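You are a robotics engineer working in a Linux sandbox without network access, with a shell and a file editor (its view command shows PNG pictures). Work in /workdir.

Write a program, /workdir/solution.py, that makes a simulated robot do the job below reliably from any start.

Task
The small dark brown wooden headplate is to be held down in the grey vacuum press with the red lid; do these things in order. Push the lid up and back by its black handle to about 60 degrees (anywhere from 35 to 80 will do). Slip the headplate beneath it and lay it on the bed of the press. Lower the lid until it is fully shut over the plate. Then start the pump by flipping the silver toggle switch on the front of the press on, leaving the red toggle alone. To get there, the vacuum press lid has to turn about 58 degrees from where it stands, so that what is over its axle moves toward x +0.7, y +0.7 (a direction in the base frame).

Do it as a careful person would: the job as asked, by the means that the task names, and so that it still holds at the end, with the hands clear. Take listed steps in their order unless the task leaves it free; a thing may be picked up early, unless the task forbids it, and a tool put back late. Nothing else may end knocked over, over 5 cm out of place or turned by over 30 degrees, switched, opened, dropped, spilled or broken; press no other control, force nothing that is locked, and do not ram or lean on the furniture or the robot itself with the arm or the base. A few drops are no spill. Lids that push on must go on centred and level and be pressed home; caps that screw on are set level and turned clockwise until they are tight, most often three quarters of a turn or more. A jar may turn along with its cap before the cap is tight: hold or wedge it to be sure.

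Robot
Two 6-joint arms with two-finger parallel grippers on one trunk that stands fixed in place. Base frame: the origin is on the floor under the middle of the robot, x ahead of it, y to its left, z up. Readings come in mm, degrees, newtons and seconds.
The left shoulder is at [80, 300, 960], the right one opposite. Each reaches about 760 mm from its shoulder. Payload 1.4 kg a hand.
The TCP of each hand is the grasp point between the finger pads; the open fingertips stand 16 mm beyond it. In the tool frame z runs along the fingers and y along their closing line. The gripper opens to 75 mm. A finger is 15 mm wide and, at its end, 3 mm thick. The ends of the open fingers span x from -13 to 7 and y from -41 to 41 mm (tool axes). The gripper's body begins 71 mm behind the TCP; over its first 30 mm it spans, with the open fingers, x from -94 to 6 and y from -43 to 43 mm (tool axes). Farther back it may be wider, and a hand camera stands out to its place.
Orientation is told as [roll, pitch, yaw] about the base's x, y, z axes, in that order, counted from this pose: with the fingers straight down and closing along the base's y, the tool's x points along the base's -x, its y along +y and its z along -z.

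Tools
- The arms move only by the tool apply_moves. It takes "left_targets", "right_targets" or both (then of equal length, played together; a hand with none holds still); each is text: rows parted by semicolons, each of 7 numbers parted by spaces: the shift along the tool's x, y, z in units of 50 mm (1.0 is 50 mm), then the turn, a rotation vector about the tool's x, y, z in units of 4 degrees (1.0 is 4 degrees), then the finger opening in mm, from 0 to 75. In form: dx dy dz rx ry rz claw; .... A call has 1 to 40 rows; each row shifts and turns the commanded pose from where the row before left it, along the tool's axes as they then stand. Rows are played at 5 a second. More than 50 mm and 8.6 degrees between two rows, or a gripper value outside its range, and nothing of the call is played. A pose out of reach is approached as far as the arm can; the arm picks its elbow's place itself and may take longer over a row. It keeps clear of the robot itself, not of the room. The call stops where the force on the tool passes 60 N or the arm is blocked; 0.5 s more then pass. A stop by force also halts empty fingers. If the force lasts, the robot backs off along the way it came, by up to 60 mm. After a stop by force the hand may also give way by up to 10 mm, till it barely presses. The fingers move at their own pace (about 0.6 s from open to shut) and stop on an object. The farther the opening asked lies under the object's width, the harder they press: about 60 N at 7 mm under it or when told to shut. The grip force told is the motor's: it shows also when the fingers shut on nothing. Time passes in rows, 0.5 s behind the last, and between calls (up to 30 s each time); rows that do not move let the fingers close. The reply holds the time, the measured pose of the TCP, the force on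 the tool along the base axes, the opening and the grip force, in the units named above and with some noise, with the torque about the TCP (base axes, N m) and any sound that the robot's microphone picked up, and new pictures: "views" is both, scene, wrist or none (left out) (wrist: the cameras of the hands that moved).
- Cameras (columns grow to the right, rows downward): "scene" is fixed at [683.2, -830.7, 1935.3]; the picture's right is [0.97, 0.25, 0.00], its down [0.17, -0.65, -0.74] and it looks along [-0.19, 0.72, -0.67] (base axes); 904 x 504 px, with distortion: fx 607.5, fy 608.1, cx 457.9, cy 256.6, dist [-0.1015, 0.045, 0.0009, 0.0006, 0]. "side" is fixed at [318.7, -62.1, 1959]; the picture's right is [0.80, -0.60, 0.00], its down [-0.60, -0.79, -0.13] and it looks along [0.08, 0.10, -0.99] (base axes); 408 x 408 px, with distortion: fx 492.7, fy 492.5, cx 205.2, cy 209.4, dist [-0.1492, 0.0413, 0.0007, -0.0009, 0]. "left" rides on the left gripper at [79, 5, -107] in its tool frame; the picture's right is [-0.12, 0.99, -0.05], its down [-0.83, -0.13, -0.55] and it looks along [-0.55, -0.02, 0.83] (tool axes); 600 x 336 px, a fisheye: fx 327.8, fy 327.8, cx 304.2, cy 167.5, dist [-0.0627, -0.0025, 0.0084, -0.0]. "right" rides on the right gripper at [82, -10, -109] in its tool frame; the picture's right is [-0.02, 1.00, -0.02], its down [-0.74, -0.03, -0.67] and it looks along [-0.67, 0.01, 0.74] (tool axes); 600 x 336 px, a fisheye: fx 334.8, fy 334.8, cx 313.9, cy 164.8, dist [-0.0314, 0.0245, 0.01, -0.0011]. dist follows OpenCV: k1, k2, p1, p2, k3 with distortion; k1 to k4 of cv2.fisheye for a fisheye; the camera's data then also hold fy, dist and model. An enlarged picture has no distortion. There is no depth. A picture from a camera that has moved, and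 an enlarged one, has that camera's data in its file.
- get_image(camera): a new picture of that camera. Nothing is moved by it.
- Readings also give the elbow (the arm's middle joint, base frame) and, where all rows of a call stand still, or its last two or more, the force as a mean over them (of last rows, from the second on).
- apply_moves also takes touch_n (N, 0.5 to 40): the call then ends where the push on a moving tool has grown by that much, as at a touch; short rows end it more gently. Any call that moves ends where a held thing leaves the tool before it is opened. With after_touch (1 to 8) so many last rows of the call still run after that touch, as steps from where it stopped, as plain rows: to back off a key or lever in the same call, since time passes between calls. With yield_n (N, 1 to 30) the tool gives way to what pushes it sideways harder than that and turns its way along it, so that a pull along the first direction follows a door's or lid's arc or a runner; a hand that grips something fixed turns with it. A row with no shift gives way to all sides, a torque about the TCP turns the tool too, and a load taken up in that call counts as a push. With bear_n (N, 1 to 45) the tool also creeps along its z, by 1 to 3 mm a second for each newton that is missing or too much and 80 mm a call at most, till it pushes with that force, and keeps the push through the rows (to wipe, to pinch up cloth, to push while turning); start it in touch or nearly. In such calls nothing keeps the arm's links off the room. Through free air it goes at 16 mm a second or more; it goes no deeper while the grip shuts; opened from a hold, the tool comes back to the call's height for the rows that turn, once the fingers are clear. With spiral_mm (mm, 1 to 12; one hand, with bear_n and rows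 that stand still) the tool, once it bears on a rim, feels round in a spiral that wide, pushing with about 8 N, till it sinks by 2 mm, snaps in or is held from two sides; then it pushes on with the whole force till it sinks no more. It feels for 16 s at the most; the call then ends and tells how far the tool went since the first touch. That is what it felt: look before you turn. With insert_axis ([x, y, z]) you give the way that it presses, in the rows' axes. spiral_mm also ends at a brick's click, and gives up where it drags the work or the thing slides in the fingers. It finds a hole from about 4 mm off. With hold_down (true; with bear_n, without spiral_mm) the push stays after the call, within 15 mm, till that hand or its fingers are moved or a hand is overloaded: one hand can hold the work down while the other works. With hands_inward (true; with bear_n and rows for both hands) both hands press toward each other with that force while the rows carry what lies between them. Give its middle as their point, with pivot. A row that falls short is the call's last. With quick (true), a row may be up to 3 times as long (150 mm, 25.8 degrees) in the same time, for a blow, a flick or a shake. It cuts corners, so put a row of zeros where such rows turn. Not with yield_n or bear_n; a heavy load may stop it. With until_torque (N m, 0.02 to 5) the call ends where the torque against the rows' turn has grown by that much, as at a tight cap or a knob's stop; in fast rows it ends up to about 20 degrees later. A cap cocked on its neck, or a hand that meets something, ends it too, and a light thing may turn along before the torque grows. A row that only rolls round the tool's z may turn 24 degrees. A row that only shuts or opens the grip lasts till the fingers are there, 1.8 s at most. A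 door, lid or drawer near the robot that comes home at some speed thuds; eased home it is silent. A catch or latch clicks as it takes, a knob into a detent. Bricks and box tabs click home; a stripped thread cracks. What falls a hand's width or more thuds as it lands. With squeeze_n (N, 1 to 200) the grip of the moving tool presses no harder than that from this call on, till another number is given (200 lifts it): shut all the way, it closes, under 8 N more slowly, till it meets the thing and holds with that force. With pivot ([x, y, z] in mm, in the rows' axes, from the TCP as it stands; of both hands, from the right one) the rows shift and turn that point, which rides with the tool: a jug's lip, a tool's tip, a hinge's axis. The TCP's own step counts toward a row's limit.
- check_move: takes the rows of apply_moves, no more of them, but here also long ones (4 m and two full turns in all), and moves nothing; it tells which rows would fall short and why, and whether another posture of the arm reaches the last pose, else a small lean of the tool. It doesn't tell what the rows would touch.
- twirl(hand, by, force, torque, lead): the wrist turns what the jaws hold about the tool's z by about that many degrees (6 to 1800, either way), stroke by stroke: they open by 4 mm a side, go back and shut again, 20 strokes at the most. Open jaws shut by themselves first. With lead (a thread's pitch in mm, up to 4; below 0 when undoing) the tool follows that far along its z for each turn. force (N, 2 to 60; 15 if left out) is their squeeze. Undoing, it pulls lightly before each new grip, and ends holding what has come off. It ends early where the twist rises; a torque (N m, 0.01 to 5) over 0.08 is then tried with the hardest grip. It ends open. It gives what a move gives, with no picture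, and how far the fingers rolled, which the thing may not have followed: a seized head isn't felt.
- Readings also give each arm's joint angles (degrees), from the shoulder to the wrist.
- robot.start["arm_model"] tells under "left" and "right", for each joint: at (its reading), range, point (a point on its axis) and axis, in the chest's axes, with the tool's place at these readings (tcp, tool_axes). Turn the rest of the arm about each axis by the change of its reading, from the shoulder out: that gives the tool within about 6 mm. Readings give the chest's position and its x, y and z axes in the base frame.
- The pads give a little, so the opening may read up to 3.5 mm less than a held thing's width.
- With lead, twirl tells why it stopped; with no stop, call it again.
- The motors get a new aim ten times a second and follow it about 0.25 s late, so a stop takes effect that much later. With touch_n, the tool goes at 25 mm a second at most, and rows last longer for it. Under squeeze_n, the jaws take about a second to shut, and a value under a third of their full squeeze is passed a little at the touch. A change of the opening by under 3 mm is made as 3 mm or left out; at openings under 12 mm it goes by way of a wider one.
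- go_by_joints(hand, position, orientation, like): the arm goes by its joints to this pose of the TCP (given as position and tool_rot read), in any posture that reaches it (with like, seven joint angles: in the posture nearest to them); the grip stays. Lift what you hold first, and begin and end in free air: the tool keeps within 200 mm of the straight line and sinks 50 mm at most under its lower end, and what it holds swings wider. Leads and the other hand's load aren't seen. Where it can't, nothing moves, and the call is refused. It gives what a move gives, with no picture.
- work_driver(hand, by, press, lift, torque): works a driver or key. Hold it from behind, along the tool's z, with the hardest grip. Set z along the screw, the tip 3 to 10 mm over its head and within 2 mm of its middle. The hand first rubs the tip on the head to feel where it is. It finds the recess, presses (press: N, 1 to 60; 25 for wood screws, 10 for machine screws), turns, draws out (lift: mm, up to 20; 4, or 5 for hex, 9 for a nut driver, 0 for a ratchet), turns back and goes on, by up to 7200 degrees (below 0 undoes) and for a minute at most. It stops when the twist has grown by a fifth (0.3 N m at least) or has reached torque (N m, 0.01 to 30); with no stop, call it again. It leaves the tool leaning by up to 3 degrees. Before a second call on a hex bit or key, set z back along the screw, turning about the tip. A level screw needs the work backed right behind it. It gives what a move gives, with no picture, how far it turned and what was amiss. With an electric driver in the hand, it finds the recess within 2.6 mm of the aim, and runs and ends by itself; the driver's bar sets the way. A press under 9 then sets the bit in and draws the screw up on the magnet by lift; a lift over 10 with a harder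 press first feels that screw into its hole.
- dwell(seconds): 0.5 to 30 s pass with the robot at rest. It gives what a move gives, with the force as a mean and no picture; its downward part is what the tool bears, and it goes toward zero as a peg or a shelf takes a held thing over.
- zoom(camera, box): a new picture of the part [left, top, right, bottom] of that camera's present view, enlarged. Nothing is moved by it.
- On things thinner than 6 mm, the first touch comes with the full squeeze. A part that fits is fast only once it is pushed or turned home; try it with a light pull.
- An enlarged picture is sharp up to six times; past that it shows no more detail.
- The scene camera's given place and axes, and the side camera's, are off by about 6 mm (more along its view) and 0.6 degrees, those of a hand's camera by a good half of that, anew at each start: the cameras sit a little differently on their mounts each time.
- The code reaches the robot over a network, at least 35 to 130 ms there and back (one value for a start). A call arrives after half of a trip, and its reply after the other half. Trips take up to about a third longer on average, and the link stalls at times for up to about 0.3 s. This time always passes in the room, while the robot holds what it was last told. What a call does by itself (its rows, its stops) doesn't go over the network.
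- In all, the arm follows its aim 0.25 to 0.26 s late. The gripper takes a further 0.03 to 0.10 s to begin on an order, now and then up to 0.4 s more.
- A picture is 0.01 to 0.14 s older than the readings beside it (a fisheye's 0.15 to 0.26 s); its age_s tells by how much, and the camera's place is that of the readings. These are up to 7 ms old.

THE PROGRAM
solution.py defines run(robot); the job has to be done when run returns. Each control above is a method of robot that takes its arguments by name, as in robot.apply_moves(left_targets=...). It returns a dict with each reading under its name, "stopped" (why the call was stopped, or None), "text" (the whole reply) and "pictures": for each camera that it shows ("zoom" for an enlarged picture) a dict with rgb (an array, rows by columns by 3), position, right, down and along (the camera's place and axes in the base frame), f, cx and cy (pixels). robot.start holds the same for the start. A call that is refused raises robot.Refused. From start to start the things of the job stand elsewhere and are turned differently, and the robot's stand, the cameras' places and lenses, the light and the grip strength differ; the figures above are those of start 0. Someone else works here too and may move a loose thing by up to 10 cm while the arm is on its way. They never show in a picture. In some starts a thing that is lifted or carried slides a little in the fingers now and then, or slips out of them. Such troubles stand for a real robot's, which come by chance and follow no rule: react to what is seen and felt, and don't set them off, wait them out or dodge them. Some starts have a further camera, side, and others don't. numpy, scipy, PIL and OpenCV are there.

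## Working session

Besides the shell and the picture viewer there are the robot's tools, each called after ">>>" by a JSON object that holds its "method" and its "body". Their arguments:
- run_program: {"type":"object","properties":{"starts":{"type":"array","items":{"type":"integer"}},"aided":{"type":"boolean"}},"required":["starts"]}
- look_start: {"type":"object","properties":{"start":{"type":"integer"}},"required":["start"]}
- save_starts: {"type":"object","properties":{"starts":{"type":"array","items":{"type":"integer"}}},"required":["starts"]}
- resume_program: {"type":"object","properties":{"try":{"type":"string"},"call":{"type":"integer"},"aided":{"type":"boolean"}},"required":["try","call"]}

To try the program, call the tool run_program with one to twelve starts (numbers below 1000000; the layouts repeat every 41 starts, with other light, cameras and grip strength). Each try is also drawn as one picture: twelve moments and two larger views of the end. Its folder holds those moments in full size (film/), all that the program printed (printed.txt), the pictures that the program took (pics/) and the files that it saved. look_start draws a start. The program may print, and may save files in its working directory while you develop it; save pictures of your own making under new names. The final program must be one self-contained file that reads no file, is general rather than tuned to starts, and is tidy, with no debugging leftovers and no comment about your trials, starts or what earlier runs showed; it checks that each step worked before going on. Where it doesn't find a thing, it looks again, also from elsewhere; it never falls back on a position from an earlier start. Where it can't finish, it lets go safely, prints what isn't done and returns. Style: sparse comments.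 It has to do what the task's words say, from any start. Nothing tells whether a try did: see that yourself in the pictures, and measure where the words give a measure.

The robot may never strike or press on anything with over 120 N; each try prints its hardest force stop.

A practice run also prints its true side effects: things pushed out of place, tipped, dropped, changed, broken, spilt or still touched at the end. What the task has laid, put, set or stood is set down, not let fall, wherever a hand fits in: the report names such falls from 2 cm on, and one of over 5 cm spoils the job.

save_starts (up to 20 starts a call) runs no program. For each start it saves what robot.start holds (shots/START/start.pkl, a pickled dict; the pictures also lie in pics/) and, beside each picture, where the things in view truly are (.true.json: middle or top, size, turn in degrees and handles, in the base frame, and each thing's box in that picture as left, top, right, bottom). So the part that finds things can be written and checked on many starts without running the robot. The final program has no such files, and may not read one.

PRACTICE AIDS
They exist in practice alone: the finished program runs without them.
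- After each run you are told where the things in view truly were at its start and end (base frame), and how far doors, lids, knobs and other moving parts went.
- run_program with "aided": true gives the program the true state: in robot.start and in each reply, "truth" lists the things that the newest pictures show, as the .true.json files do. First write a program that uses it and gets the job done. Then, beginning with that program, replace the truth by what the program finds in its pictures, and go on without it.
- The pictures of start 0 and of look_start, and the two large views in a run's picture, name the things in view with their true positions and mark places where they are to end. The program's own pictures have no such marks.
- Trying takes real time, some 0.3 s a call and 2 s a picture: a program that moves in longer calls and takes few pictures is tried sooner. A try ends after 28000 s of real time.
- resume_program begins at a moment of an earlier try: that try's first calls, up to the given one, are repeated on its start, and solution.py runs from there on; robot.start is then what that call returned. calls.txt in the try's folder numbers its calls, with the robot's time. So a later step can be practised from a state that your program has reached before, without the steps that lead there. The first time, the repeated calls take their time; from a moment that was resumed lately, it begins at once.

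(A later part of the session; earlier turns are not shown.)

```bash
cd /workdir && cat src/f_arm.py src/g_cell.py
```

```text
from e_see import *  # build

STIFFNESS = np.array([80, 80, 80, 10, 10, 10]) * 1000 * np.radians(1)**2
DROOP, FLEX = np.array([0, 0.45, 0.45, 0, 0, 0]), np.array([0, 0.0065, 0, 0, -0.002, 0])
LEAST_BEND = 6.0
ROW_UNITS = np.array([50, 50, 50, 4, 4, 4])
DOWN = np.diag([-1.0, 1.0, -1.0])


class Setback(Exception):
    """A step went wrong in a way that a new attempt may mend."""


def distance(a, b):
    """Difference of two poses in mm, a degree counting as one."""
    return np.linalg.norm(to_step(inv(a) @ b))


class Arm:
    """Moves one arm. Joint angles are the true ones, and poses are in the press frame."""

    def __init__(self, robot, hand, survey):
        self.robot, self.hand, self.survey = robot, hand, survey
        self.reading = robot.start
        self.chain = Chain(robot.start["arm_model"][hand], np.array(robot.start["chest position"]))
        self.aim = self.as_read()
        self.home = self.chain.solve(self.aim)
        self.mount = inv(self.aim) @ View(robot.start["pictures"][hand]).pose
        self.trim, self.gap, self.load, self.way_out = np.zeros(6), WIDE, None, None
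        self.sightings, self.sighted_at = 0, self.home

    def read(self, name):
        return self.reading[f"{self.hand}_{name}"]

    def as_read(self):
        rot = Rotation.from_euler("xyz", self.read("tool_rot"), degrees=True).as_matrix()
        return frame(rot @ DOWN, self.read("position"))

    def offsets(self, read, state=None):
        """How far the joints are from their readings. Each has an error of its own; a shift of the whole arm
        cancels these at the first pose, but fades where it would take much turning, as with a straight elbow."""
        own = self.survey.error((self.hand, "joints"), state) + DROOP
        home, true = self.chain.tool([self.home, self.home + own])[:, :3, 3]
        stand = np.r_[home - true - 2 * EX, 0, -own[1] - 0.8 * own[2], -own[0]]
        stand += self.survey.error((self.hand, "stand"), state)
        tool = self.chain.tool(np.maximum(read, [-360, -360, 2 - self.chain.crook, -360, -360, -360]))
        nudged = frame(at=home) @ from_step(stand / 1e4) @ frame(at=-home) @ tool
        moved = 1e4 * (self.chain.solve(nudged) - self.chain.solve(tool))
        return own + FLEX * (read - self.home) + moved / np.maximum(np.abs(moved).max(-1, keepdims=True) / 7.7, 1)

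    def joints(self, as_read=None, state=None):
        read = self.chain.solve(self.as_read() if as_read is None else as_read)
        return read + self.offsets(read, state)

    def to_reading(self, q, rounds=6):
        read = q - self.offsets(q)
        for _ in range(rounds):
            read += 0.7 * (q - self.offsets(read) - read)
        return read

    def spare(self, q):
        return np.minimum(self.chain.spare(q), self.chain.spare(self.to_reading(q, 1)))

    def lens(self, state=None):
        return self.mount @ from_step(self.survey.error((self.hand, "lens"), state))

    def here(self):
        return inv(self.survey.press()) @ self.chain.tool(self.joints())

    def solve(self, poses):
        return self.chain.solve(self.survey.press() @ poses)

    def balls(self):
        centres, radii = arm_balls(self.chain, self.joints(), hand_balls(self.lens(), WIDE, self.load))
        return carry(inv(self.survey.press()), centres), radii

    def lag(self):
        """How far each joint trails its aim."""
        return self.chain.solve(self.aim) - self.chain.solve(self.as_read())

    def play(self, aims):
        """Aims at one set of joint readings after the other."""
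        low = np.maximum(self.chain.low + 0.5, [-360, -360, LEAST_BEND - self.chain.crook, -360, -360, -360])
        marks = [self.aim]
        for pose in self.chain.tool(np.clip(aims, low, self.chain.high - 0.5)):
            step = to_step(inv(marks[-1]) @ pose)
            parts = int(max(np.linalg.norm(step[:3]) / 40, np.linalg.norm(step[3:]) / 8)) + 1
            marks += [between(marks[-1], pose, (k + 1) / parts) for k in range(parts)]
        rows = [np.r_[to_step(inv(a) @ b) / ROW_UNITS, self.gap] for a, b in zip(marks, marks[1:])]
        for first in range(0, len(rows), 40):
            stopped = self.send(rows[first:first + 40])
            self.aim = self.as_read() if stopped else marks[:first + 41][-1]
            if stopped and "left the tool" not in stopped:
                raise Setback(f"the {self.hand} arm was {stopped}")
            if stopped and self.load is not None:
                raise Setback("the headplate slipped")
            if stopped:
                done = first + int(re.search(r"\d+|$", stopped).group() or 1)
                return self.play(self.chain.solve(np.array(marks[done:] or marks[-1:])))

    def send(self, rows, **options):
        text = ";".join(" ".join(f"{x:.5f}" for x in row) for row in rows)
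        self.reading = self.robot.apply_moves(**{f"{self.hand}_targets": text}, **options)
        return self.reading["stopped"]

    def grip(self, gap, **options):
        self.gap = gap
        if self.send([(0, 0, 0, 0, 0, 0, gap)] * 2, **options):
            self.aim = self.as_read()
        return self.read("finger_gap")

    def pause(self, seconds=0.5):
        self.reading = self.robot.dwell(seconds=seconds)

    def holds_plate(self):
        if self.load is not None:
            self.pause()
            if self.read("finger_gap") < 2 * PLATE_HALF[1] - 8:
                self.load = None
        return self.load is not None

    def follow(self, path):
        """Plays a path that begins where the arm stands. The aim keeps its lead, and loses it on a long way."""
        gone = np.cumsum(np.linalg.norm(np.diff(path, axis=0, prepend=path[:1]) * LEVERS, axis=1))
        trims = np.clip(1.3 - gone / 300, 0, 1)[:, None] * self.lag()
        self.trim = trims[-1]
        self.play(self.to_reading(path) + trims)

    def line(self, pose, step=12.0):
        here = self.here()
        parts = int(distance(here, pose) / step) + 1
        self.follow(self.solve(np.array([between(here, pose, (k + 1) / parts) for k in range(parts)])))

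    def settle(self, pose, tolerance=1.8):
        """Goes straight to a pose in free air, and takes out what friction leaves of the way."""
        self.line(pose)
        added = np.zeros(6)
        for attempt in range(8):
            miss = to_step(inv(self.here()) @ pose)
            added += miss
            if np.linalg.norm(miss) < tolerance + 0.25 * attempt or np.linalg.norm(added) > 30:
                break
            self.line(pose)
        if distance(self.here(), pose) > tolerance + 4:
            self.line(self.here() @ from_step(miss - added))
            raise Setback(f"the {self.hand} hand is held up")

    def lead(self, q, force):
        """How far the soft joints must be aimed ahead to push with a force, and the give in mm."""
        points = self.chain.tool(q[..., None, :] + 0.01 * np.eye(7, 6))[..., :3, 3]
        slope = (points[..., :6, :] - points[..., 6:, :]) @ self.survey.press()[:3, :3] / 0.01
        ahead = slope @ force / STIFFNESS
        return ahead, (ahead[..., None] * slope).sum(-2)

    def push(self, q, force, pace=12.0):
        start, aim = self.chain.solve(self.aim), self.to_reading(q) + self.trim + self.lead(q, force)[0]
        self.play(np.linspace(start, aim, int(Space.length([start, aim]) / pace) + 2)[1:])

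    def drive(self, poses, contact, stride, most, bearing=np.zeros(3), easing=0.0, finish=0.0):
        """Moves a load along poses, with the push that makes the point of contact keep up; easing is the push
        (N/mm) that the load is expected to lose. The tool also bears across its way, and with finish it creeps
        up to the end and presses home. Tells the share of the way that was done."""
        points = carry(poses, contact)
        ways, bearing = unit(np.gradient(points, axis=0)), np.broadcast_to(bearing, points.shape)
        marks = np.r_[0, np.cumsum(np.linalg.norm(np.diff(points, axis=0), axis=1))]
        force, step, seat, before = 0.0, 3.0, 0.0, None
        for _ in range(120):
            point = carry(self.here(), contact)
            n = np.linalg.norm(points - point, axis=1).argmin()
            done, sunk = marks[n] + (point - points[n]) @ ways[n], (point - points[n]) @ unit(bearing[n])
            left, lurch = marks[-1] - done, 1.0
            if left < 12 and self.chain.spare(self.chain.solve(self.as_read())) < 1.2:
                break
            if sunk > min(seat + 9, 13) or np.linalg.norm(np.cross(point - points[n], ways[n])) > 20:
                raise Setback(f"the {self.hand} hand slipped off")
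            if left < (4 if finish else 1.5) or force > (finish if finish and left < 9 else most):
                break
            if before is not None and done < before + min(0.4 * step, 1.2):
                force, step = force + 0.6 + 0.1 * abs(force), step / 2
            elif before is not None:
                give = max(self.lead(self.joints(), ways[n])[1] @ ways[n], 1.0)
                force += np.clip(0.9 * (before + step - done) / give, -3, 3)
                step, lurch = min(2 * (done - before), stride), max((done - before) / step, 1)
            step, before = max(min(step, (0.3 if finish else 0.7) * left) / lurch, 2), done
            goal, force, seat = np.abs(marks - done - step).argmin(), force - easing * step, (seat + sunk) / 2
            pose = frame(at=seat * unit(bearing[goal])) @ poses[goal]
            self.push(self.solve(pose), force * ways[goal] + bearing[goal], 1 + 0.4 * step)
        if finish and left < 9:
            self.push(self.solve(poses[-1]), finish * ways[-1] + bearing[-1], 1.5)
        return done / marks[-1]

    def relax(self, lift=0.0):
        """Takes the aim back to where the arm is, so that nothing springs when the grip opens. A lift (N) takes up
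        the joints' friction, which would let the hand dip as it draws back."""
        self.push(self.joints(), lift * EZ)

    def withdraw(self):
        """Leaves a place of contact by way_out, a shift in the tool frame."""
        pose = self.here() @ frame(at=self.way_out)
        try:
            self.line(pose)
        except Setback:
            self.way_out = (inv(self.here()) @ pose)[:3, 3]
            raise
        self.way_out = None

    def let_go(self, lift=0.0):
        """Eases off, frees whatever is between the fingers, and withdraws."""
        self.relax(lift)
        if self.load is None and self.read("finger_gap") > self.gap + 2:
            self.grip(min(self.read("finger_gap") * 1.2 + 6, WIDE))
        self.withdraw()
from f_arm import *  # build

REST = np.array([0.0, -30.0, 105.0, 75.0, 0.0, 0.0])


class Cell:
    """What is known of the press, the plate and the arms, and the means to look and to get about."""

    def __init__(self, robot):
        self.robot, self.survey = robot, Survey()
        self.arms = [Arm(robot, hand, self.survey) for hand in HANDS]
        pictures = robot.start["pictures"]
        self.cameras = {name: View(pictures[name]) for name in ("side", "scene") if name in pictures}
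        self.lid, self.lid_doubt = 0.0, 3.0
        self.plate = None
        self.viewpoints = []

    def mask_arms(self, view, arms):
        for arm in arms:
            centres, radii = arm.balls()
            for centre, radius in zip(carry(inv(view.pose) @ self.survey.press(), centres), radii):
                view.hide(centre[None], radius[None] + 8)
        return view

    def enlarge(self, camera, whole, seen, radius):
        """An enlarged picture of a ball around a point, given in the frame of the camera's whole view."""
        half = np.minimum(whole.focal[0] * radius / np.linalg.norm(seen), whole.size / 2)
        centre = np.clip(whole.pixels(seen), half, whole.size - half)
        box = [int(x) for x in np.r_[centre - half, centre + half]]
        return View(self.robot.zoom(camera=camera, box=box)["pictures"]["zoom"])

    def fixed_view(self, camera, point=(0, 0, 0), radius=300):
        """An enlarged picture, and the press's pose in it as a function of the survey's state."""
        whole, survey = self.cameras[camera], self.survey
        view = self.enlarge(camera, whole, carry(inv(whole.pose) @ survey.press(), point), radius)
        self.mask_arms(view, self.arms)
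        return view, lambda state: inv(view.pose @ from_step(survey.error(camera, state))) @ survey.press(state)

    def hand_view(self, arm):
        arm.pause()
        view = View(self.robot.get_image(camera=arm.hand)["pictures"][arm.hand])
        self.survey.loosen(arm.hand, 0.1 + min(Space.length([arm.joints(), arm.sighted_at]) / 300, 1))
        as_read, arm.sighted_at = arm.as_read(), arm.joints()
        self.mask_hand(arm, view)

        def press_pose(state):
            return inv(arm.chain.tool(arm.joints(as_read, state)) @ arm.lens(state)) @ self.survey.press(state)

        return view, press_pose

    def mask_hand(self, arm, view):
        """Checks how the camera sits by the outline of the open fingers, and masks the gripper."""
        body = np.array([(x, y, -72) for x in (-90, 0) for y in range(-60, 61, 30)])
        view.hide(carry(inv(arm.lens()), body), np.full(len(body), 11.0))
        fingers = finger_solids(arm.read("finger_gap"))
        if arm.gap == WIDE and arm.sightings < 4:
            modes = self.survey.modes(lambda state: inv(arm.lens(state)))
            fit = Fit(view, fingers, [], lambda p: {"hand": inv(arm.lens(self.survey.state + modes @ p))}, 6)
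            if fit.share > 0.55:
                self.survey.learn(modes, fit)
        for finger in fingers:
            corners = finger.corners
            dense = np.linspace(corners, np.roll(corners, -1, 0), 6, axis=1).reshape(-1, 3)
            outline = view.pixels(carry(inv(arm.lens()), dense[6:-6])).round().astype(np.int32)
            cv2.fillPoly(view.hidden, [outline], 255)
            cv2.polylines(view.hidden, [outline], True, 255, 13)

    def look(self, source, *where):
        """Takes a picture with an arm or a fixed camera, and lays the press over it."""
        view, pose = self.hand_view(source) if source in self.arms else self.fixed_view(source, *where)
        modes, fits = self.survey.modes(pose), []
        for wide, lid, doubt in ((1, self.lid, self.lid_doubt), (1, 0, 1), (1, 45, 10), (3, self.lid, 3)):

            def place(p):
                press = pose(self.survey.state + wide * modes @ p[:6])
                return {"press": press, "lid": press @ lid_frame(lid + doubt * p[6])}

            fit = Fit(view, PRESS_SOLIDS + LID_SOLIDS, BACKDROP, place, 7)
            fits.append((fit.score - 6 * bool(fits), fit, wide, lid, doubt))
            if fit.share > 0.75:
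                break
        _, fit, wide, lid, doubt = max(fits, key=lambda found: found[0])
        if fit.share > 0.55 and fit.found.sum() > 30:
            self.survey.cov += (wide**2 - 1) * modes @ modes.T
            self.survey.learn(wide * modes, fit)
            count, share = fit.support(LID_SOLIDS)
            if count > 20 and share > 0.5:
                self.lid, self.lid_doubt = lid + doubt * fit.p[6], max(doubt * np.sqrt(fit.spread[6, 6]), 0.4)
            if source in self.arms:
                source.sightings += 1
        return view, pose

    def trace(self, sight, solid, pose, doubt):
        """Fits one solid, expected at a pose in the press frame, in a picture that was looked at."""
        view, press_pose = sight
        modes = self.survey.modes(press_pose)

        def place(p):
            press = press_pose(self.survey.state + modes @ p[:6])
            return {"press": press, "lid": press @ lid_frame(self.lid), solid.part: press @ pose @ from_step(p[6:] * doubt)}

        fit = Fit(view, [solid], FIXTURES, place, 12)
        return fit, modes, pose @ from_step(fit.p[6:] * doubt)

    def spot_plate(self, sight):
        """Seeks the plate on the bench and on the bed in one picture. Tells whether it was seen."""
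        view, press_pose = sight
        press = press_pose(self.survey.state)
        poses = {"press": press, "lid": press @ lid_frame(self.lid)}
        spots = plate_spots(view, poses, False) + plate_spots(view, poses, True)
        doubt, best = np.array([7, 7, 0, 0, 0, 6]), None
        for spot in spots + ([] if self.plate is None else [self.plate]):
            fit, modes, pose = self.trace(sight, PLATE_SOLID, spot, doubt)
            sure = (np.sqrt(np.diag(fit.spread)[6:]) * doubt).max() < 5
            if sure and fit.share > 0.65 and fit.found.sum() >= 15 and (not best or fit.score > best[0].score):
                best = fit, modes, pose
        if best:
            self.survey.learn(best[1], best[0])
            self.plate = best[2]
        return bool(best)

    def space(self, arm, gap=WIDE, load=None, slack=0.0, lid=None, spare=()):
        """The room as an arm has to mind it, but for the spared boxes."""
        site = self.survey.press()
        fixed = [box for box in ROOM_BOXES + RIM_BOXES + [PUMP_BOX, LITTER_BOX] if box not in spare]
        moving = [box for box in (LID_BOX, DIAPHRAGM_BOX, HANDLE_BOX) if box not in spare]
        boxes = [(site, fixed), (site @ lid_frame(self.lid if lid is None else lid), moving)]
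        return Space(arm, hand_balls(arm.lens(), gap, load, slack), boxes)

    def way(self, arm, goal, allowed=None):
        """A clear path for an arm to joint angles, or None."""
        space = self.space(arm, max(arm.gap, arm.read("finger_gap")), arm.load)
        centres, radii = self.other(arm).balls()
        space.other = carry(self.survey.press(), centres), radii
        if self.plate is not None and arm.load is None:
            space.boxes.append((self.survey.press() @ self.plate, [(-PLATE_HALF, PLATE_HALF)]))
        for margin in (28, 18, 11) if arm.sightings > 1 else (45, 32, 22):
            path = space.route(arm.joints(), goal, margin, allowed)
            if path is not None:
                return path[1:]
        return None

    def other(self, arm):
        return self.arms[1 - self.arms.index(arm)]

    def travel(self, arm, goal):
        path = self.way(arm, goal)
        if path is None:
            raise Setback(f"no clear way for the {arm.hand} arm")
        arm.follow(path)

    def rest(self, arm):
        if np.abs(arm.joints() - REST).max() > 8:
            self.travel(arm, REST)

    def go(self, arm, pose, gap):
        """Takes a hand to a pose and an opening, the other arm resting."""
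        self.rest(self.other(arm))
        if gap < arm.gap:
            arm.grip(gap)
        self.travel(arm, arm.solve(pose))
        if gap > arm.gap:
            arm.grip(gap)

    def look_at(self, arm, point, ranges=(220, 290, 360), heights=(25, 40, 55), bearings=range(-110, 111, 20)):
        """Looks at a point with a hand's camera, from a place that was not used before."""
        far, height, around, roll = grid(ranges, heights, bearings, range(0, 360, 30))
        rot = turn(2, around) @ turn(1, 90 + height)
        eyes = point - far[:, None] * rot[..., 2]
        cameras = frame(rot @ turn(2, roll) @ turn(0, -9), eyes)
        poses = cameras @ inv(arm.lens())
        origin = frame(at=-np.asarray(point, float))
        free = cast(FIXTURES, {"press": origin, "lid": origin @ lid_frame(self.lid)}, -rot[..., 2])[0] > far
        cost = np.where(free, np.linalg.norm(arm.solve(poses) - arm.joints(), axis=1) / 80, np.inf)
        for eye in self.viewpoints[-3:]:
            cost += np.maximum(180 - np.linalg.norm(eyes - eye, axis=1), 0) / 50
        _, n = choose(arm, cost, [(self.space(arm), poses, 30 if arm.sightings > 1 else 50)])
        if n is None:
            raise Setback(f"the {arm.hand} hand has no place to look from")
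        self.viewpoints.append(eyes[n])
        self.go(arm, poses[n], WIDE)
        return self.look(arm)

    def calibrate(self, arm):
        for _ in range(5):
            if arm.sightings > 1:
                return
            self.look_at(arm, (-140, 60, 30))
        raise Setback(f"the {arm.hand} camera doesn't find the press")


def grid(*axes):
    return [a.ravel() for a in np.meshgrid(*[np.array(axis, float) for axis in axes], indexing="ij")]


def rate(arm, cost, stages, only_best=False, least=1.5):
    """Costs of candidates. Each stage is a space, a pose for every candidate and the clearance that
    it needs. Being near a limit or an obstacle adds to the cost; what can't be done costs infinity."""
    joints, spare = np.zeros((len(stages), len(cost), 6)), np.full(len(cost), 12.0)
    alive = np.flatnonzero(np.isfinite(cost))
    for q, (space, poses, _) in zip(joints, stages):
        q[alive] = arm.solve(poses[alive])
        alive = alive[arm.chain.spare(q[alive]) > least]
        spare[alive] = np.minimum(spare[alive], arm.spare(q[alive]))
        alive = alive[(spare[alive] > least) & space.regular(q[alive])]
    cost, total = cost + (12 - spare) / 5, np.full(len(cost), np.inf)
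    alive = alive[np.argsort(cost[alive])]
    for first in range(0, len(alive), 150):
        batch = alive[first:first + 150]
        if only_best and cost[batch[0]] >= total.min():
            break
        room = np.full(len(batch), 14.0)
        for q, (space, _, need) in zip(joints, stages):
            keep = room >= 0
            room[keep] = np.minimum(room[keep], space.clearance(q[batch[keep]]) - need)
        total[batch] = np.where(room >= 0, cost[batch] + (14 - room) / 4, np.inf)
    return total


def choose(arm, cost, stages, least=1.5):
    """Cost and index of the best candidate; the index is None if there is none."""
    total = rate(arm, cost, stages, True, least)
    return (total.min(), total.argmin()) if np.isfinite(total).any() else (np.inf, None)
```

```bash
cd /workdir && cat src/h_plan.py
```

```text
from g_cell import *  # build

TIP_GAP = 5.5
TIP = np.array([0.75, 0.0, 20.0])
AJAR = 15
Stroke = collections.namedtuple("Stroke", "cost arm bite first last")


def handle_poses(setting, bite):
    """Tool poses with the handle's bar at the fingertips: bite mm deep between them or, with no bite, in the
    notch of the nearly shut tips. A setting is the lid's angle, the place along the bar, and pitch, yaw and roll."""
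    angle, along, pitch, yaw, roll = np.moveaxis(setting, -1, 0)
    rot = turn(2, yaw) @ turn(1, 90) @ turn(2, roll)
    corner = 6.25 * np.abs(rot[..., 1, 2]) + 4 * (1 - rot[..., 0, 2])
    seat = frame(rot, np.stack([bite - corner, along, 0 * along], -1) - rot @ TIP)
    return frame(turn(1, pitch), carry(lid_frame(angle), BAR)) @ seat


def stand_off(poses, angle, back):
    """Poses a share of the way out from the bar. From an open lid that way also rises, clear of the lid's edge."""
    return shift(0, 0, 45 * max(back - 0.4, 0) * (angle > AJAR)) @ poses @ shift(0, 0, -30 * back)


def handle_gap(bite):
    return TIP_GAP + 1.5 * bite


def rate_handle(cell, arm, settings, bite, opening, free, care):
    """Costs and stages of settings at one angle of the lid; free adds the way to and from the bar."""
    angle, along, pitch, yaw, roll = settings.T
    gap = handle_gap(bite) if free else 9
    poses = [stand_off(handle_poses(settings, bite), angle[0], back) for back in ((0, 0.4, 1) if free else (0,))]
    posts = carry(lid_frame(angle[0]), [(BAR[0], y, z) for y in (-POST, POST) for z in (44, 52, 60)])
    room = finger_distance(carry(inv(np.array(poses)), posts), gap).min((0, -1)) - 3.6
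    slant = np.abs((angle - 45 if opening else 1.8 * angle - 30) - pitch)
    cost = (slant / 28)**2 + (yaw / 40)**2 + (along / 24)**2 + np.maximum(5 - room, 0) / 2
    good = (room > care) & (slant < 66 + 3 * bite - 8 * care) & (yaw * np.sign(roll) < 40)
    space = cell.space(arm, gap, slack=5 * care, lid=angle[0], spare=[HANDLE_BOX])
    return np.where(good, cost, np.inf), [(space, pose, 7 * care) for pose in poses]


def plan_stroke(cell, arm, end, bite, care):
    """The best way for an arm to swing the lid to an angle, or None. Care, up to 1, scales the margins."""
    start, opening = cell.lid, end > cell.lid
    tops = np.column_stack(grid([max(start, end)], range(-24, 25, 8), range(-12, 81, 3), range(-70, 71, 5), (-90, 90)))
    tops = tops[arm.chain.spare(arm.solve(handle_poses(tops, bite))) > 0]
    if not len(tops):
        return None
    top_costs, top_stages = rate_handle(cell, arm, tops, bite, opening, True, care)
    changes = np.column_stack(grid([-abs(end - start)], [0], range(-70, 21, 5), range(-50, 51, 10), [0]))
    strokes = []
    for _ in range(3):
        top_cost, n = choose(arm, top_costs, top_stages, 1.5 * care)
        if n is None:
            break
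        rated = [rate_handle(cell, arm, tops[n] + k * changes, bite, opening, k == 1, care) for k in (1, 0.7, 0.4, 0.2)]
        costs = np.mean([costs for costs, _ in rated], 0) + np.abs(changes[:, 3]) / 50
        cost, m = choose(arm, costs, [stage for _, stages in rated for stage in stages], 1.5 * care)
        if m is not None:
            ends = [tops[n], tops[n] + changes[m]]
            strokes.append(Stroke(top_cost + cost, arm, bite, *(ends[::-1] if opening else ends)))
        top_costs[np.linalg.norm((tops - tops[n])[:, 2:], axis=1) < 25] = np.inf
    return min(strokes, key=lambda stroke: stroke.cost, default=None)


def plan_flipping(cell, arm):
    """Cost, tool pose and point of contact for lifting the pump's lever on the side of the shut fingers."""
    side, yaw, pitch, roll = grid((-1, 1), range(-100, 61, 8), range(-16, 41, 4), range(-30, 31, 6))
    rot = turn(2, yaw) @ turn(1, 90 + pitch) @ turn(2, 90 * side + roll)
    face, contact = (np.array(v) * np.c_[side**2, side, side**2] for v in ((-0.12, 1, 0.17), (-5, 9, 4)))
    poses = frame(rot, carry(lever_frame(-THROW), LEVER_TIP)) @ frame(at=-contact)
    tilt = np.degrees(np.arccos(unit((rot @ face[..., None])[..., 0]) @ turn(1, -10)[:, 2]))
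    give = arm.lead(arm.solve(poses), EZ)[1][:, 2]
    space = cell.space(arm, 0, slack=5, spare=[PUMP_BOX, LITTER_BOX])
    stages = [(space, shift(x, 0, z) @ poses, 10) for x, z in ((0, 0), (0, -8), (-35, -8), (0, 30))]
    cost, n = choose(arm, np.where(tilt < 50, (tilt / 15)**2 + give / 2, np.inf), stages)
    return (cost, None, None) if n is None else (cost, poses[n], contact[n])


def plate_grips():
    """Tool poses in the plate's frame that take it by its long sides, and their costs."""
    end, along, lean = grid((0, 180), range(-48, 49, 16), range(-40, 81, 8))
    rot = turn(1, 180 - lean)
    tips = rot @ FINGER_OUTLINE[5:7].T
    at = np.c_[along - 8 * rot[:, 0, 2], 0 * along, 3.5 - PLATE_HALF[2] - tips[:, 2].min(1)]
    return frame(turn(2, end)) @ frame(rot, at), (along / 32)**2 + (lean / 60)**2


GRIPS, GRIP_COSTS = plate_grips()
HOVER, LOW_HOVER = shift(0, 0, 44), shift(0, 0, 16)
DRAG_RADIUS, RUN_UP = 65.0, 11.0
Move = collections.namedtuple("Move", "cost arm grip goal shove")


def lowering(cell, arm, poses, load=None, hover=HOVER):
    """Stages for setting the fingers, and a load, down on a floor from above."""
    spare = [LITTER_BOX]
    return [(cell.space(arm, WIDE, None, 1000, spare=spare), poses, 7),
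            (cell.space(arm, WIDE, load, spare=spare + [BENCH_BOX] + [BODY_BOX] * (load is not None)), poses, 5),
            (cell.space(arm, WIDE, load, spare=spare), frame(at=hover[:3, 3] / 2) @ poses, 6),
            (cell.space(arm, WIDE, load, spare=spare), hover @ poses, 8)]


def plan_laying(cell, arm, grip):
    """Cost, tool pose and hover for laying the plate, held so, as near the middle of the bed as the arm gets.
    Where the lid leaves little room, the plate goes in lower and is let go with one end still raised."""
    for extra, hover, tips, lifts in ((0, HOVER, (0, -6, 6), [0]), (4, LOW_HOVER, (0, -6, 6, -12, 12), (0, 7, 14))):
        x, y, yaw, tip, lift = grid(range(-60, 13, 12), range(-90, 91, 18), range(0, 360, 10), tips, lifts)
        plates = frame(turn(2, yaw) @ turn(1, tip), np.c_[x, y, lift])
        reach = np.abs(plates[:, :3, :3]) @ PLATE_HALF
        plates[:, 2, 3] += reach[:, 2]
        poses = plates @ grip
        keep = (np.abs(np.c_[x, y]) + reach[:, :2] <= BED_HALF).all(1) & (poses[:, 0, 2] > -0.1)
        keep &= plates[:, 2, 3] < PLATE_HALF[2] + 15
        poses, cost = poses[keep], (np.hypot(x, y) / 16 + np.abs(tip) / 2 + lift)[keep]
        cost, n = choose(arm, cost, lowering(cell, arm, poses, inv(grip), hover))
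        if n is not None:
            return cost + extra, poses[n], hover
    return np.inf, None, HOVER


def taking_costs(cell, arm, plates, grip_costs):
    """Table of what each grip costs with the plate at each pose."""
    costs = np.full((len(plates), len(GRIPS)), np.inf)
    tried = np.isfinite(grip_costs)
    poses = (plates[:, None] @ GRIPS[tried]).reshape(-1, 4, 4)
    rated = rate(arm, np.tile(grip_costs[tried], len(plates)), lowering(cell, arm, poses))
    costs[:, tried] = rated.reshape(len(plates), tried.sum())
    return costs


def on_bench(plates):
    """Whether plates lie on the free part of the bench, beside the press."""
    x, y = plates[:, 0, 3], np.abs(plates[:, 1, 3])
    deep, broad, _ = (np.abs(plates[:, :3, :3]) @ PLATE_HALF).T
    return (np.abs(x) + deep < 195) & (y + broad < 365) & (y - broad > 204)


def bench_spots(plate):
    """Poses on the plate's side of the press at which it could be set down."""
    x, y, yaw = grid(range(-150, 101, 25), range(236, 321, 14), range(-105, 106, 15))
    spots = frame(turn(2, yaw + heading(plate)), np.c_[x, y * np.sign(plate[1, 3]), 0 * x + plate[2, 3]])
    return spots[on_bench(spots)]


def shoves(plate):
    """Straight pushes on the plate's edges: where the plate ends, the point of contact, the edge's normal, the way."""
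    edge, along, slant, length = grid(range(0, 360, 90), range(-48, 49, 16), range(-30, 31, 15), range(30, 211, 30))
    normal, way = turn(2, edge) @ EX, length[:, None] * (turn(2, edge + slant) @ EX)
    depth, breadth, _ = (np.abs(turn(2, edge)) @ PLATE_HALF).T
    contact, radius = along[:, None] * (turn(2, edge) @ EY) - depth[:, None] * normal, np.hypot(along, depth)
    askew = np.arctan2(-along, depth) - np.radians(slant)
    spin = np.degrees(2 * np.arctan(np.tan(askew / 2) * np.exp(length * radius / (DRAG_RADIUS**2 + radius**2))) - askew)
    ends = plate @ frame(turn(2, spin), contact + way) @ frame(at=-contact)
    keep = on_bench(ends) & (np.abs(slant - spin) < 42) & (np.abs(along) < breadth - 12)
    return ends[keep], carry(plate, contact[keep]), normal[keep] @ plate[:3, :3].T, way[keep] @ plate[:3, :3].T


def plan_shoving(cell, arm, contact, normal, way):
    """Cost and first tool pose, in the plate's frame, for a push with the shut fingers down on the bench."""
    yaw, pitch, roll = grid(range(-120, 121, 10), range(25, 91, 8), range(0, 360, 30))
    rot = turn(2, yaw) @ turn(1, 90 + pitch) @ turn(2, roll)
    outline = np.linspace(FINGER_OUTLINE[2:7], FINGER_OUTLINE[3:8], 10).reshape(-1, 3)
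    points = carry(frame(rot), np.vstack([outline, outline * [1, -1, 1]]))
    lowest = points[np.arange(len(rot)), points[..., 2].argmin(1)]
    ahead = np.where(points[..., 2] < lowest[:, 2:] + 2 * PLATE_HALF[2], points @ normal, -np.inf)
    touch = points[np.arange(len(rot)), ahead.argmax(1)]
    poses = frame(rot, np.c_[(contact - touch - RUN_UP * unit(way))[:, :2], BENCH_Z - lowest[:, 2]])
    ramp, space = (touch - lowest) @ normal, cell.space(arm, 0, slack=12, spare=[LITTER_BOX])
    stages = [(space, up @ frame(at=share * way) @ poses, 9) for share in (0, 0.5, 1.1) for up in (np.eye(4), HOVER)]
    stages.append((cell.space(arm, 0, spare=[LITTER_BOX, BENCH_BOX]), poses, 5))
    cost, n = choose(arm, np.where(ramp < 30, ramp / 12 + np.abs(pitch - 55) / 30, np.inf), stages)
    return cost, None if n is None else inv(cell.plate) @ poses[n]


def plan_plate(cell):
    """The next move: onto the bed (no goal), or first to a place on the bench from where that can be done."""
    laying, taking, moves = {}, {}, []
    for arm in cell.arms:
        laying[arm] = np.tile([plan_laying(cell, arm, grip)[0] for grip in GRIPS[:len(GRIPS) // 2]], 2)
    least = min((GRIP_COSTS + costs).min() for costs in laying.values())
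    if np.isinf(least):
        return None
    for arm in cell.arms:
        laying[arm] -= least
        taking[arm] = taking_costs(cell, arm, cell.plate[None], GRIP_COSTS)[0]
        total = taking[arm] + laying[arm]
        moves.append(Move(total.min(), arm, GRIPS[total.argmin()], None, None))

    def onward(spots):
        costs = [taking_costs(cell, arm, spots, GRIP_COSTS + laying[arm]).min(1) for arm in cell.arms]
        return np.min(costs, 0) + np.linalg.norm(spots[:, :3, 3] - cell.plate[:3, 3], axis=1) / 150

    if min(move.cost for move in moves) > 7:
        spots = bench_spots(cell.plate)
        later = onward(spots)
        spots, later = spots[np.argsort(later)[:60]], np.sort(later)[:60]
        for arm in cell.arms:
            total = taking_costs(cell, arm, spots, taking[arm]) + later[:, None]
            spot, grip = np.unravel_index(total.argmin(), total.shape)
            moves.append(Move(total.min() + 6, arm, GRIPS[grip], spots[spot], None))
    if min(move.cost for move in moves) > 14:
        spots, contacts, normals, ways = shoves(cell.plate)
        nearer = np.min([taking_costs(cell, arm, spots, GRIP_COSTS).min(1) for arm in cell.arms], 0) + 11
        later = np.minimum(onward(spots), nearer) + np.linalg.norm(np.cross(normals, unit(ways)), axis=1) * 3
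        for n, arm in itertools.product(np.argsort(later), cell.arms):
            if later[n] + 12 < min(move.cost for move in moves):
                cost, pose = plan_shoving(cell, arm, contacts[n], normals[n], ways[n])
                moves.append(Move(cost + later[n] + 11, arm, pose, spots[n], ways[n] + RUN_UP * unit(ways[n])))
    best = min(moves, key=lambda move: move.cost)
    return best if np.isfinite(best.cost) else None
```

```bash
cd /workdir && cat src/i_job.py src/z_dbg.py
```

```text
from h_plan import *  # build

OPEN_ENOUGH, OPEN_LEAST, SHUT = 45, 35.5, 1.2
OPEN_ENDS = (60, 58, 56, 54, 52, 50, 48, 46, 44, 42, 40, 39, 38, 37, 36)


class Unfinished(Exception):
    """The job can't be taken any further."""


class Job(Cell):
    def attempts(self, count, step, failure):
        """Repeats a step, which tells whether its end is reached, and backs off after each setback."""
        for _ in range(count):
            try:
                if step():
                    return
            except (Setback, self.robot.Refused) as setback:
                print(f"Trying again: {setback}.")
                self.back_off()
        raise Unfinished(failure)

    def back_off(self):
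        for arm in self.arms:
            try:
                if arm.way_out is not None:
                    arm.let_go()
            except (Setback, self.robot.Refused):
                continue

    def find_press(self):
        views = list(self.cameras.values())
        for attempt in range(3):
            self.survey.guess = np.eye(4)
            height = self.arms[0].chain.base[2]
            score, pose = max((search_press(self.mask_arms(view, self.arms), height) for view in views),
                              key=lambda found: found[0])
            if score > 30:
                self.survey.guess = pose
                return
            for arm in self.arms:
                arm.line(shift(-40, 0, 80) @ arm.here())
            views = [View(self.robot.get_image(camera=name)["pictures"][name]) for name in self.cameras]
        raise Unfinished("the press was not found")

    def survey_lid(self):
        for camera in self.cameras:
            self.look(camera, (0, 0, self.lid), 280)

    def raise_hands(self):
        for arm in self.arms:
            here, space = arm.here(), self.space(arm)
            ways = np.array([(x, y, 70) for x in (0, -30, -70, 30) for y in (0, -40, 40)], float)
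            path = arm.solve(frame(at=np.multiply.outer(np.linspace(0.15, 1, 7), ways)) @ here)
            room = np.minimum(space.clearance(path), 35).sum(0) - np.linalg.norm(ways, axis=1) / 4
            arm.follow(path[:, room.argmax()])
        return True

    def best_stroke(self, ends):
        for care, end, bite in itertools.product((1, 0.4), ends, (6, 3, 0)):
            if (bite or end <= 50) and not (care == 1 and 0 < end < 40):
                strokes = list(filter(None, (plan_stroke(self, arm, end, bite, care) for arm in self.arms)))
                if strokes:
                    return min(strokes, key=lambda stroke: stroke.cost - min(stroke.arm.sightings, 2))
        return None

    def take_handle(self, stroke):
        """Closes the fingertips on the bar, and tells the stroke's first setting for the lid as now seen."""
        arm, setting = stroke.arm, stroke.first.copy()

        def seat(back):
            if abs(self.lid - stroke.first[0]) > 8:
                raise Setback("the lid has moved")
            setting[0] = max(self.lid, 0)
            return stand_off(handle_poses(setting, stroke.bite), self.lid, back)

        self.go(arm, seat(1), handle_gap(stroke.bite))
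        for _ in range(4):
            for back in (1, 0.6):
                arm.settle(seat(back), 3)
                self.look(arm)
                arm.way_out = (inv(seat(0)) @ seat(1))[:3, 3]
            arm.settle(seat(0.25 + stroke.bite / 40), 1.5)
            arm.line(seat(-0.03), 3)
            if abs((inv(seat(0)) @ arm.here())[1, 3]) < 2.2 + stroke.bite / 3:
                arm.trim = arm.lag()
                arm.grip(TIP_GAP)
                return setting
            arm.let_go(2 * (self.lid > AJAR))
        raise Setback("the fingertips missed the handle")

    def swing_lid(self, ends):
        """Swings the lid by its handle to the first of the angles that is in reach. Tells whether one was."""
        stroke = self.best_stroke(ends)
        while stroke and stroke.arm.sightings < 2:
            self.calibrate(stroke.arm)
            stroke = self.best_stroke(ends)
        if stroke is None:
            return False
        arm, settings = stroke.arm, np.linspace(self.take_handle(stroke), stroke.last, 250)
        start, end = settings[[0, -1], 0]
        poses = handle_poses(settings, stroke.bite)
        inward = unit((HINGE - carry(poses, TIP)) * [1, 0, 1])
        arm.push(arm.joints(), 2 * unit(turn(1, settings[0, 2])[:, 0] + inward[0]))
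        self.lid_doubt = 8.0
        bearing, finish = (4.5, 0) if end > start else (4, 2)
        share = arm.drive(poses, TIP, 13, 30, bearing * inward, easing=0.016, finish=finish)
        self.lid, self.lid_doubt = start + share * (end - start), 2.0
        arm.way_out = (inv(arm.here()) @ stand_off(arm.here(), self.lid, 1))[:3, 3]
        arm.let_go(2 * (self.lid > AJAR))
        self.look(arm)
        return True

    def open_lid(self):
        self.survey_lid()
        if self.lid > OPEN_ENOUGH:
            return True
        ends = [end for end in OPEN_ENDS if end > self.lid + 3 * (self.lid > OPEN_LEAST)]
        return not self.swing_lid(ends) and self.lid > OPEN_LEAST

    def shut_lid(self):
        self.survey_lid()
        if self.lid < SHUT:
            return True
        self.swing_lid([0])
        return False

    def find_plate(self):
        """Looks for the plate with the fixed cameras, then with the hands from several places."""
        for arm in self.arms:
            self.rest(arm)
        for camera in self.cameras:
            if self.spot_plate(self.look(camera, (0, 120, -50), 290)):
                return
        for point in ((-70, 275, -100), (-20, 0, 15), (90, 275, -100), (-70, 275, -100), (0, -275, -100), (-20, 0, 15)):
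            for arm in sorted(self.arms, key=lambda arm: np.linalg.norm(carry(self.survey.press(), point) - arm.chain.base)):
                try:
                    self.calibrate(arm)
                    if self.spot_plate(self.look_at(arm, point)):
                        return
                    break
                except Setback:
                    continue
        raise Unfinished("the headplate was not found")

    def on_bed(self):
        return self.plate[2, 3] > 0

    def load_plate(self):
        self.survey_lid()
        for arm in self.arms:
            if arm.holds_plate():
                return self.lay(arm, None)
        if self.lid < OPEN_LEAST - 3:
            self.attempts(4, self.open_lid, "the lid doesn't stay open")
        self.find_plate()
        if self.on_bed():
            return True
        move = plan_plate(self)
        if move is None:
            raise Unfinished("the headplate is out of reach")
        arm = move.arm
        if arm.sightings < 2:
            self.calibrate(arm)
            return False
        planned = self.plate
        self.go(arm, HOVER @ planned @ move.grip, WIDE if move.shove is None else 0)
        for height in (HOVER, shift(0, 0, 22)):
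            arm.settle(height @ self.plate @ move.grip, 2.5)
            self.check_plate(self.look(arm), planned)
        pose = self.plate @ move.grip
        arm.way_out = HOVER[:3, 3] @ pose[:3, :3]
        if move.shove is not None:
            return self.shove(arm, pose, move)
        arm.settle(shift(0, 0, 14) @ pose, 1.5)
        arm.settle(pose)
        if abs(arm.grip(0, squeeze_n=40) - 2 * PLATE_HALF[1]) > 7:
            raise Setback("the fingers missed the headplate")
        arm.load = inv(arm.here()) @ self.plate
        arm.load[1, 3] = 0
        arm.withdraw()
        arm.settle(HOVER @ pose, 4)
        return self.lay(arm, move.goal)

    def check_plate(self, sight, planned):
        fit, modes, pose = self.trace(sight, PLATE_SOLID, self.plate, np.array([5, 5, 0, 0, 0, 3]))
        if fit.share < 0.5 or fit.found.sum() < 12 or distance(pose, planned) > 18:
            raise Setback("the headplate is not where it was")
        self.survey.learn(modes, fit)
        self.plate = pose

    def shove(self, arm, pose, move):
        arm.settle(shift(0, 0, 18) @ pose, 2.5)
        arm.line(shift(0, 0, 2) @ pose, 6)
        arm.way_out -= 10 * unit(move.shove) @ pose[:3, :3]
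        arm.drive(frame(at=np.linspace(0, move.shove, 60)) @ pose, 15 * EZ, 20, 10, bearing=-1.5 * EZ)
        arm.let_go()
        self.plate = move.goal
        return False

    def check_load(self, arm):
        """Sees whether the plate is still held, and how it sits in the fingers."""
        view, press_pose = self.hand_view(arm)
        if not arm.holds_plate():
            raise Setback("the headplate slipped out of the fingers")
        press, doubt = press_pose(self.survey.state), np.array([5, 0.7, 3, 1.5, 5, 1])
        poses = {"press": press, "lid": press @ lid_frame(self.lid)}
        fit = Fit(view, [PLATE_SOLID], FIXTURES,
                  lambda p: {**poses, "plate": inv(arm.lens()) @ arm.load @ from_step(p * doubt)}, 6)
        if fit.share > 0.5 and fit.found.sum() > 12:
            arm.load = arm.load @ from_step(fit.p * doubt)

    def carry_to(self, arm, pose):
        """Carries the plate level and, if there is such a way, low over the bench."""
        ends = (np.array([arm.here(), pose]) @ arm.load)[:, :3, 3]
        low = np.minimum(ends.min(0) - 3, (-165, -325, BENCH_Z))
        high = np.maximum(ends.max(0) + 3, (200, 325, 130))

        def allowed(tools):
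            plates = inv(self.survey.press()) @ tools @ arm.load
            return (plates[:, 2, 2] > level) & (box_distance(plates[:, :3, 3], (low, high)) < leeway)

        for level, leeway in ((0.9, 0), (0.7, 40), (0.0, 400)):
            path = self.way(arm, arm.solve(pose), allowed)
            if path is not None:
                return arm.follow(path)
        raise Setback("no clear way with the headplate")

    def lay(self, arm, goal):
        """Sets the plate down at a goal on the bench or, with none, on the bed."""
        self.check_load(arm)
        for _ in range(3):
            load = arm.load
            pose, hover = plan_laying(self, arm, inv(load))[1:] if goal is None else (goal @ inv(load), HOVER)
            if pose is None:
                goal, pose = self.plate, self.plate @ inv(load)
            self.carry_to(arm, hover @ pose)
            self.check_load(arm)
            if distance(load, arm.load) < 5:
                break
        arm.settle(hover @ pose, 3)
        arm.way_out = hover[:3, 3] @ pose[:3, :3]
        arm.settle(shift(0, 0, 10) @ pose, 3)
        arm.line(shift(0, 0, -3) @ pose, 4)
        arm.push(arm.solve(shift(0, 0, -3) @ pose), -2 * EZ)
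        arm.relax()
        self.plate, arm.load = flat(pose @ load), None
        arm.grip(WIDE)
        arm.withdraw()
        return False

    def gauge_shows_vacuum(self, arm):
        for _ in range(3):
            whole, pose = self.look_at(arm, GAUGE - 3 * EX, (180, 230, 280), (5, 20, 35), range(-45, 46, 15))
            press = pose(self.survey.state)
            view = self.enlarge(arm.hand, whole, carry(press, GAUGE), 55)
            vacuum = read_gauge(view, inv(view.pose) @ whole.pose @ press)
            if vacuum is not None:
                return vacuum > 15
        raise Unfinished("the gauge can't be read, so the pump may not be on")

    def start_pump(self):
        plans = [(*plan_flipping(self, arm), arm) for arm in self.arms]
        _, pose, contact, arm = min(plans, key=lambda plan: plan[0] - min(plan[3].sightings, 2) / 2)
        if pose is None:
            raise Unfinished("the pump's switch is out of reach")
        self.calibrate(arm)
        self.go(arm, shift(-35, 0, -8) @ pose, 0)
        arm.way_out = -40 * pose[0, :3]
        for x in (-35, -15):
            arm.settle(shift(x, 0, -8) @ pose, 2.5)
            self.look(arm)
        arm.settle(shift(0, 0, -6) @ pose)
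        arm.line(pose)
        arm.trim = arm.lag()
        arm.drive(frame(at=np.linspace(0, [-3, 0, 21], 20)) @ pose, contact, 14, 45)
        arm.let_go()
        return self.gauge_shows_vacuum(arm)

    def leave(self):
        self.back_off()
        for arm in self.arms:
            if arm.holds_plate():
                self.lay(arm, self.plate)
            self.rest(arm)
        return True


def run(robot):
    job = Job(robot)
    try:
        job.find_press()
        job.survey_lid()
        job.attempts(2, job.raise_hands, "the hands are stuck")
        job.attempts(8, job.open_lid, "the lid is not open")
        job.attempts(14, job.load_plate, "the headplate is not on the bed")
        job.attempts(8, job.shut_lid, "the lid is not shut")
        job.attempts(4, job.start_pump, "the pump is not on")
        print("Done: the headplate is in the shut press and the pump is on.")
    except Unfinished as reason:
        print(f"Not done: {reason}.")
    job.attempts(3, job.leave, "")
import pickle,time,traceback,sys
np.set_printoptions(precision=1,suppress=True,linewidth=200)
_F=open('dbg.txt','w');_S={'n':0,'calls':0,'clock':0,'T':{},'P':None,'job':None,'pics':[]}
def _log(*a): print('%3d %5.1f'%(_S['calls'],_S['clock']),*a,file=_F,flush=True)
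def _truth():
    T=_S['T']
    if not T: return ''
    o=''
    if 'vacuum press lid' in T: o+=' [lid %.1f'%T['vacuum press lid']['now']
    if 'vacuum press pump switch' in T: o+=' sw %.0f'%T['vacuum press pump switch']['now']
    if 'walnut headplate' in T and _S['P'] is not None:
        p=T['walnut headplate'];L=inv(_S['P'])@frame(turn(2,p['yaw']),p['centre']);o+=' pl %s %.0f'%(L[:3,3],heading(L))
    return o+']'
class _Robot:
    def __init__(s,r):
        s.r=r;s.start=r.start;s.Refused=r.Refused
        if 'truth' in r.start:
            T=_S['T']={t['name']:t for t in r.start['truth']}
            L=T['vacuum press lid'];a=unit(L['axis']);R=np.array([[a[1],a[0],0],[-a[0],a[1],0],[0,0,1]]);_S['P']=frame(R,np.array(L['pivot'])-R@HINGE)
    def __getattr__(s,name):
        def call(**k):
            r=getattr(s.r,name)(**k);_S['calls']+=1;_S['clock']=r.get('clock',_S['clock'])
            _S['T'].update({t['name']:t for t in r.get('truth',[])})
            ex=[l for l in r['text'].split('\n') if l and not l.startswith(('left_','right_','chest','clock','left joints','right joints'))]
            if ex and name in('apply_moves','dwell'): _log('   TEXT',ex)
            if name=='apply_moves':
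                h='left' if 'left_targets' in k else 'right'
                if np.linalg.norm(r[h+'_ft_force'])>28: _log('   FORCE',r[h+'_ft_force'])
            return r
        return call
_fit=Fit.__init__
def _fit2(s,view,traced,others,place,count,*a,**k):
    _fit(s,view,traced,others,place,count,*a,**k);kind=traced[0].part
    who=sys._getframe(1).f_code.co_name
    if who=='search_press' or (kind=='plate' and sys._getframe(2).f_code.co_name=='spot_plate' and s.share<.4): return
    if not hasattr(view,'dbg'):
        _S['n']+=1;view.n=_S['n'];view.dbg=(255*(view.rgb[...,::-1]/255.)**.7).astype(np.uint8).copy()
    _log('   fit',view.n,kind,'%.2f'%s.share,int(s.found.sum()),'|p| %.1f'%np.linalg.norm(s.p))
    if s.outline is not None:
        for p,f in zip(view.pixels(s.outline.placed(place(s.p))),s.found): cv2.circle(view.dbg,tuple((p*16).astype(int)),14,((0,255,0) if kind=='press' else (255,255,0)) if f else (255,0,255),-1,cv2.LINE_AA,4)
    cv2.imwrite('f%03d.jpg'%view.n,view.dbg)
Fit.__init__=_fit2
def _wrap(cls,name,before=None,after=None):
    f=getattr(cls,name,None)
    if f is None: return
    def g(s,*a,**k):
        if before: before(s,*a,**k)
        try: r=f(s,*a,**k)
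        except Setback as e:
            if name=='settle' or name=='play': _log('  !!',e,to_step(inv(a[0])@s.here()) if name=='settle' else '')
            raise
        if after: after(s,r,*a,**k)
        return r
    setattr(cls,name,g)
_wrap(Arm,'settle',after=lambda s,r,p,*a,**k:_log('  settle',p[:3,3],'miss',to_step(inv(p)@s.here())))
_wrap(Arm,'push',after=lambda s,r,q,f,*a:_log('    push',f,'at',s.here()[:3,3],'off',(s.here()-inv(s.survey.press())@s.chain.tool(q))[:3,3],'F',np.array(s.read('ft_force'))@s.survey.press()[:3,:3],s.read('finger_gap'),_truth()))
_L=open('lag.txt','w')
def _b3(s,*a): _S['q0']=s.chain.solve(s.as_read());_S['a0']=s.chain.solve(s.aim)
def _a3(s,r,aims): print(_S['calls'],s.hand,sys._getframe(3).f_code.co_name,int(s.load is not None),*np.r_[s.chain.solve(s.as_read()),s.lag(),s.chain.solve(s.as_read())-_S['q0'],np.diff(np.vstack([_S['a0'],aims])[-4:],axis=0).sum(0)].round(2),file=_L,flush=True)
_wrap(Arm,'play',_b3,_a3)
_wrap(Arm,'withdraw',after=lambda s,r:_log('  out',s.here()[:3,3],_truth()))
_wrap(Arm,'line',after=lambda s,r,p,*a:a and _log('  line',p[:3,3],'miss',to_step(inv(p)@s.here()),_truth()))
_wrap(Arm,'grip',after=lambda s,r,*a,**k:_log('  grip',a,r))
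_wrap(Cell,'travel',after=lambda s,r,arm,*a,**k:_log('  travel',arm.hand,arm.here()[:3,3],arm.joints().round(),_truth()))
_wrap(Job,'carry_to',after=lambda s,r,arm,p:_log('  carry',arm.hand,arm.here()[:3,3],'to',p[:3,3],arm.joints().round(),_truth()))
def _b(s,src,*a,**k): _S['was']=src.here() if src in s.arms else None
_wrap(Cell,'look',_b,lambda s,r,src,*a,**k:_log('  look',getattr(src,'hand',src),'lid %.1f/%.1f'%(s.lid,s.lid_doubt),'' if _S['was'] is None else ('jump',(src.here()-_S['was'])[:3,3],s.survey.error((src.hand,'joints'))),_truth()))
for _n in('spot_plate','check_plate'): _wrap(Job,_n,after=lambda s,r,*a,**k:_log('  plate',r,None if s.plate is None else (s.plate[:3,3],round(heading(s.plate),1).item()),_truth()))
def _b2(s,arm,*a): _S['was']=arm.load
_wrap(Job,'check_load',_b2,lambda s,r,arm,*a:_log('  load',to_step(inv(_S['was'])@arm.load),(arm.here()@arm.load)[:3,3],_truth()))
_wrap(Job,'best_stroke',after=lambda s,r,*a,**k:_log(' stroke',*(r and (r.arm.hand,r.first,r.last,round(float(r.cost),1)) or [None])))
for _n in('raise_hands','open_lid','load_plate','shut_lid','start_pump','leave','back_off'): _wrap(Job,_n,lambda s,*a,_n=_n:_log(_n.upper(),'cpu %.0f'%time.process_time(),_truth()))
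def _dump(s,*a):
    import copy
    j={k:v for k,v in s.__dict__.items() if k not in('robot','arms','cameras','survey')}
    pickle.dump((j,s.survey.__dict__,[{k:(v if k!='reading' else {a:b for a,b in v.items() if a not in('pictures','truth')}) for k,v in a.__dict__.items() if k not in('robot','survey','chain')} for a in s.arms]),open('s%03d.pkl'%_S['calls'],'wb'))
for _n in('back_off','load_plate'): _wrap(Job,_n,_dump)
_pp=plan_plate
def plan_plate(c,*a):
    m=_pp(c,*a);_log(' plan',m and (round(float(m.cost),1),m.arm.hand,m.grip[:3,3],m.grip[:3,2],None if m.goal is None else (m.goal[:3,3],round(heading(m.goal))),m[4:]));return m
_rg=read_gauge
def read_gauge(*a):
    r=_rg(*a);_log('  gauge',r,_truth());return r
_run=run
def run(robot):
    try: _run(_Robot(robot))
    except Exception: traceback.print_exc(file=_F);_F.flush();raise
    _log('END cpu %.0f'%time.process_time())
```

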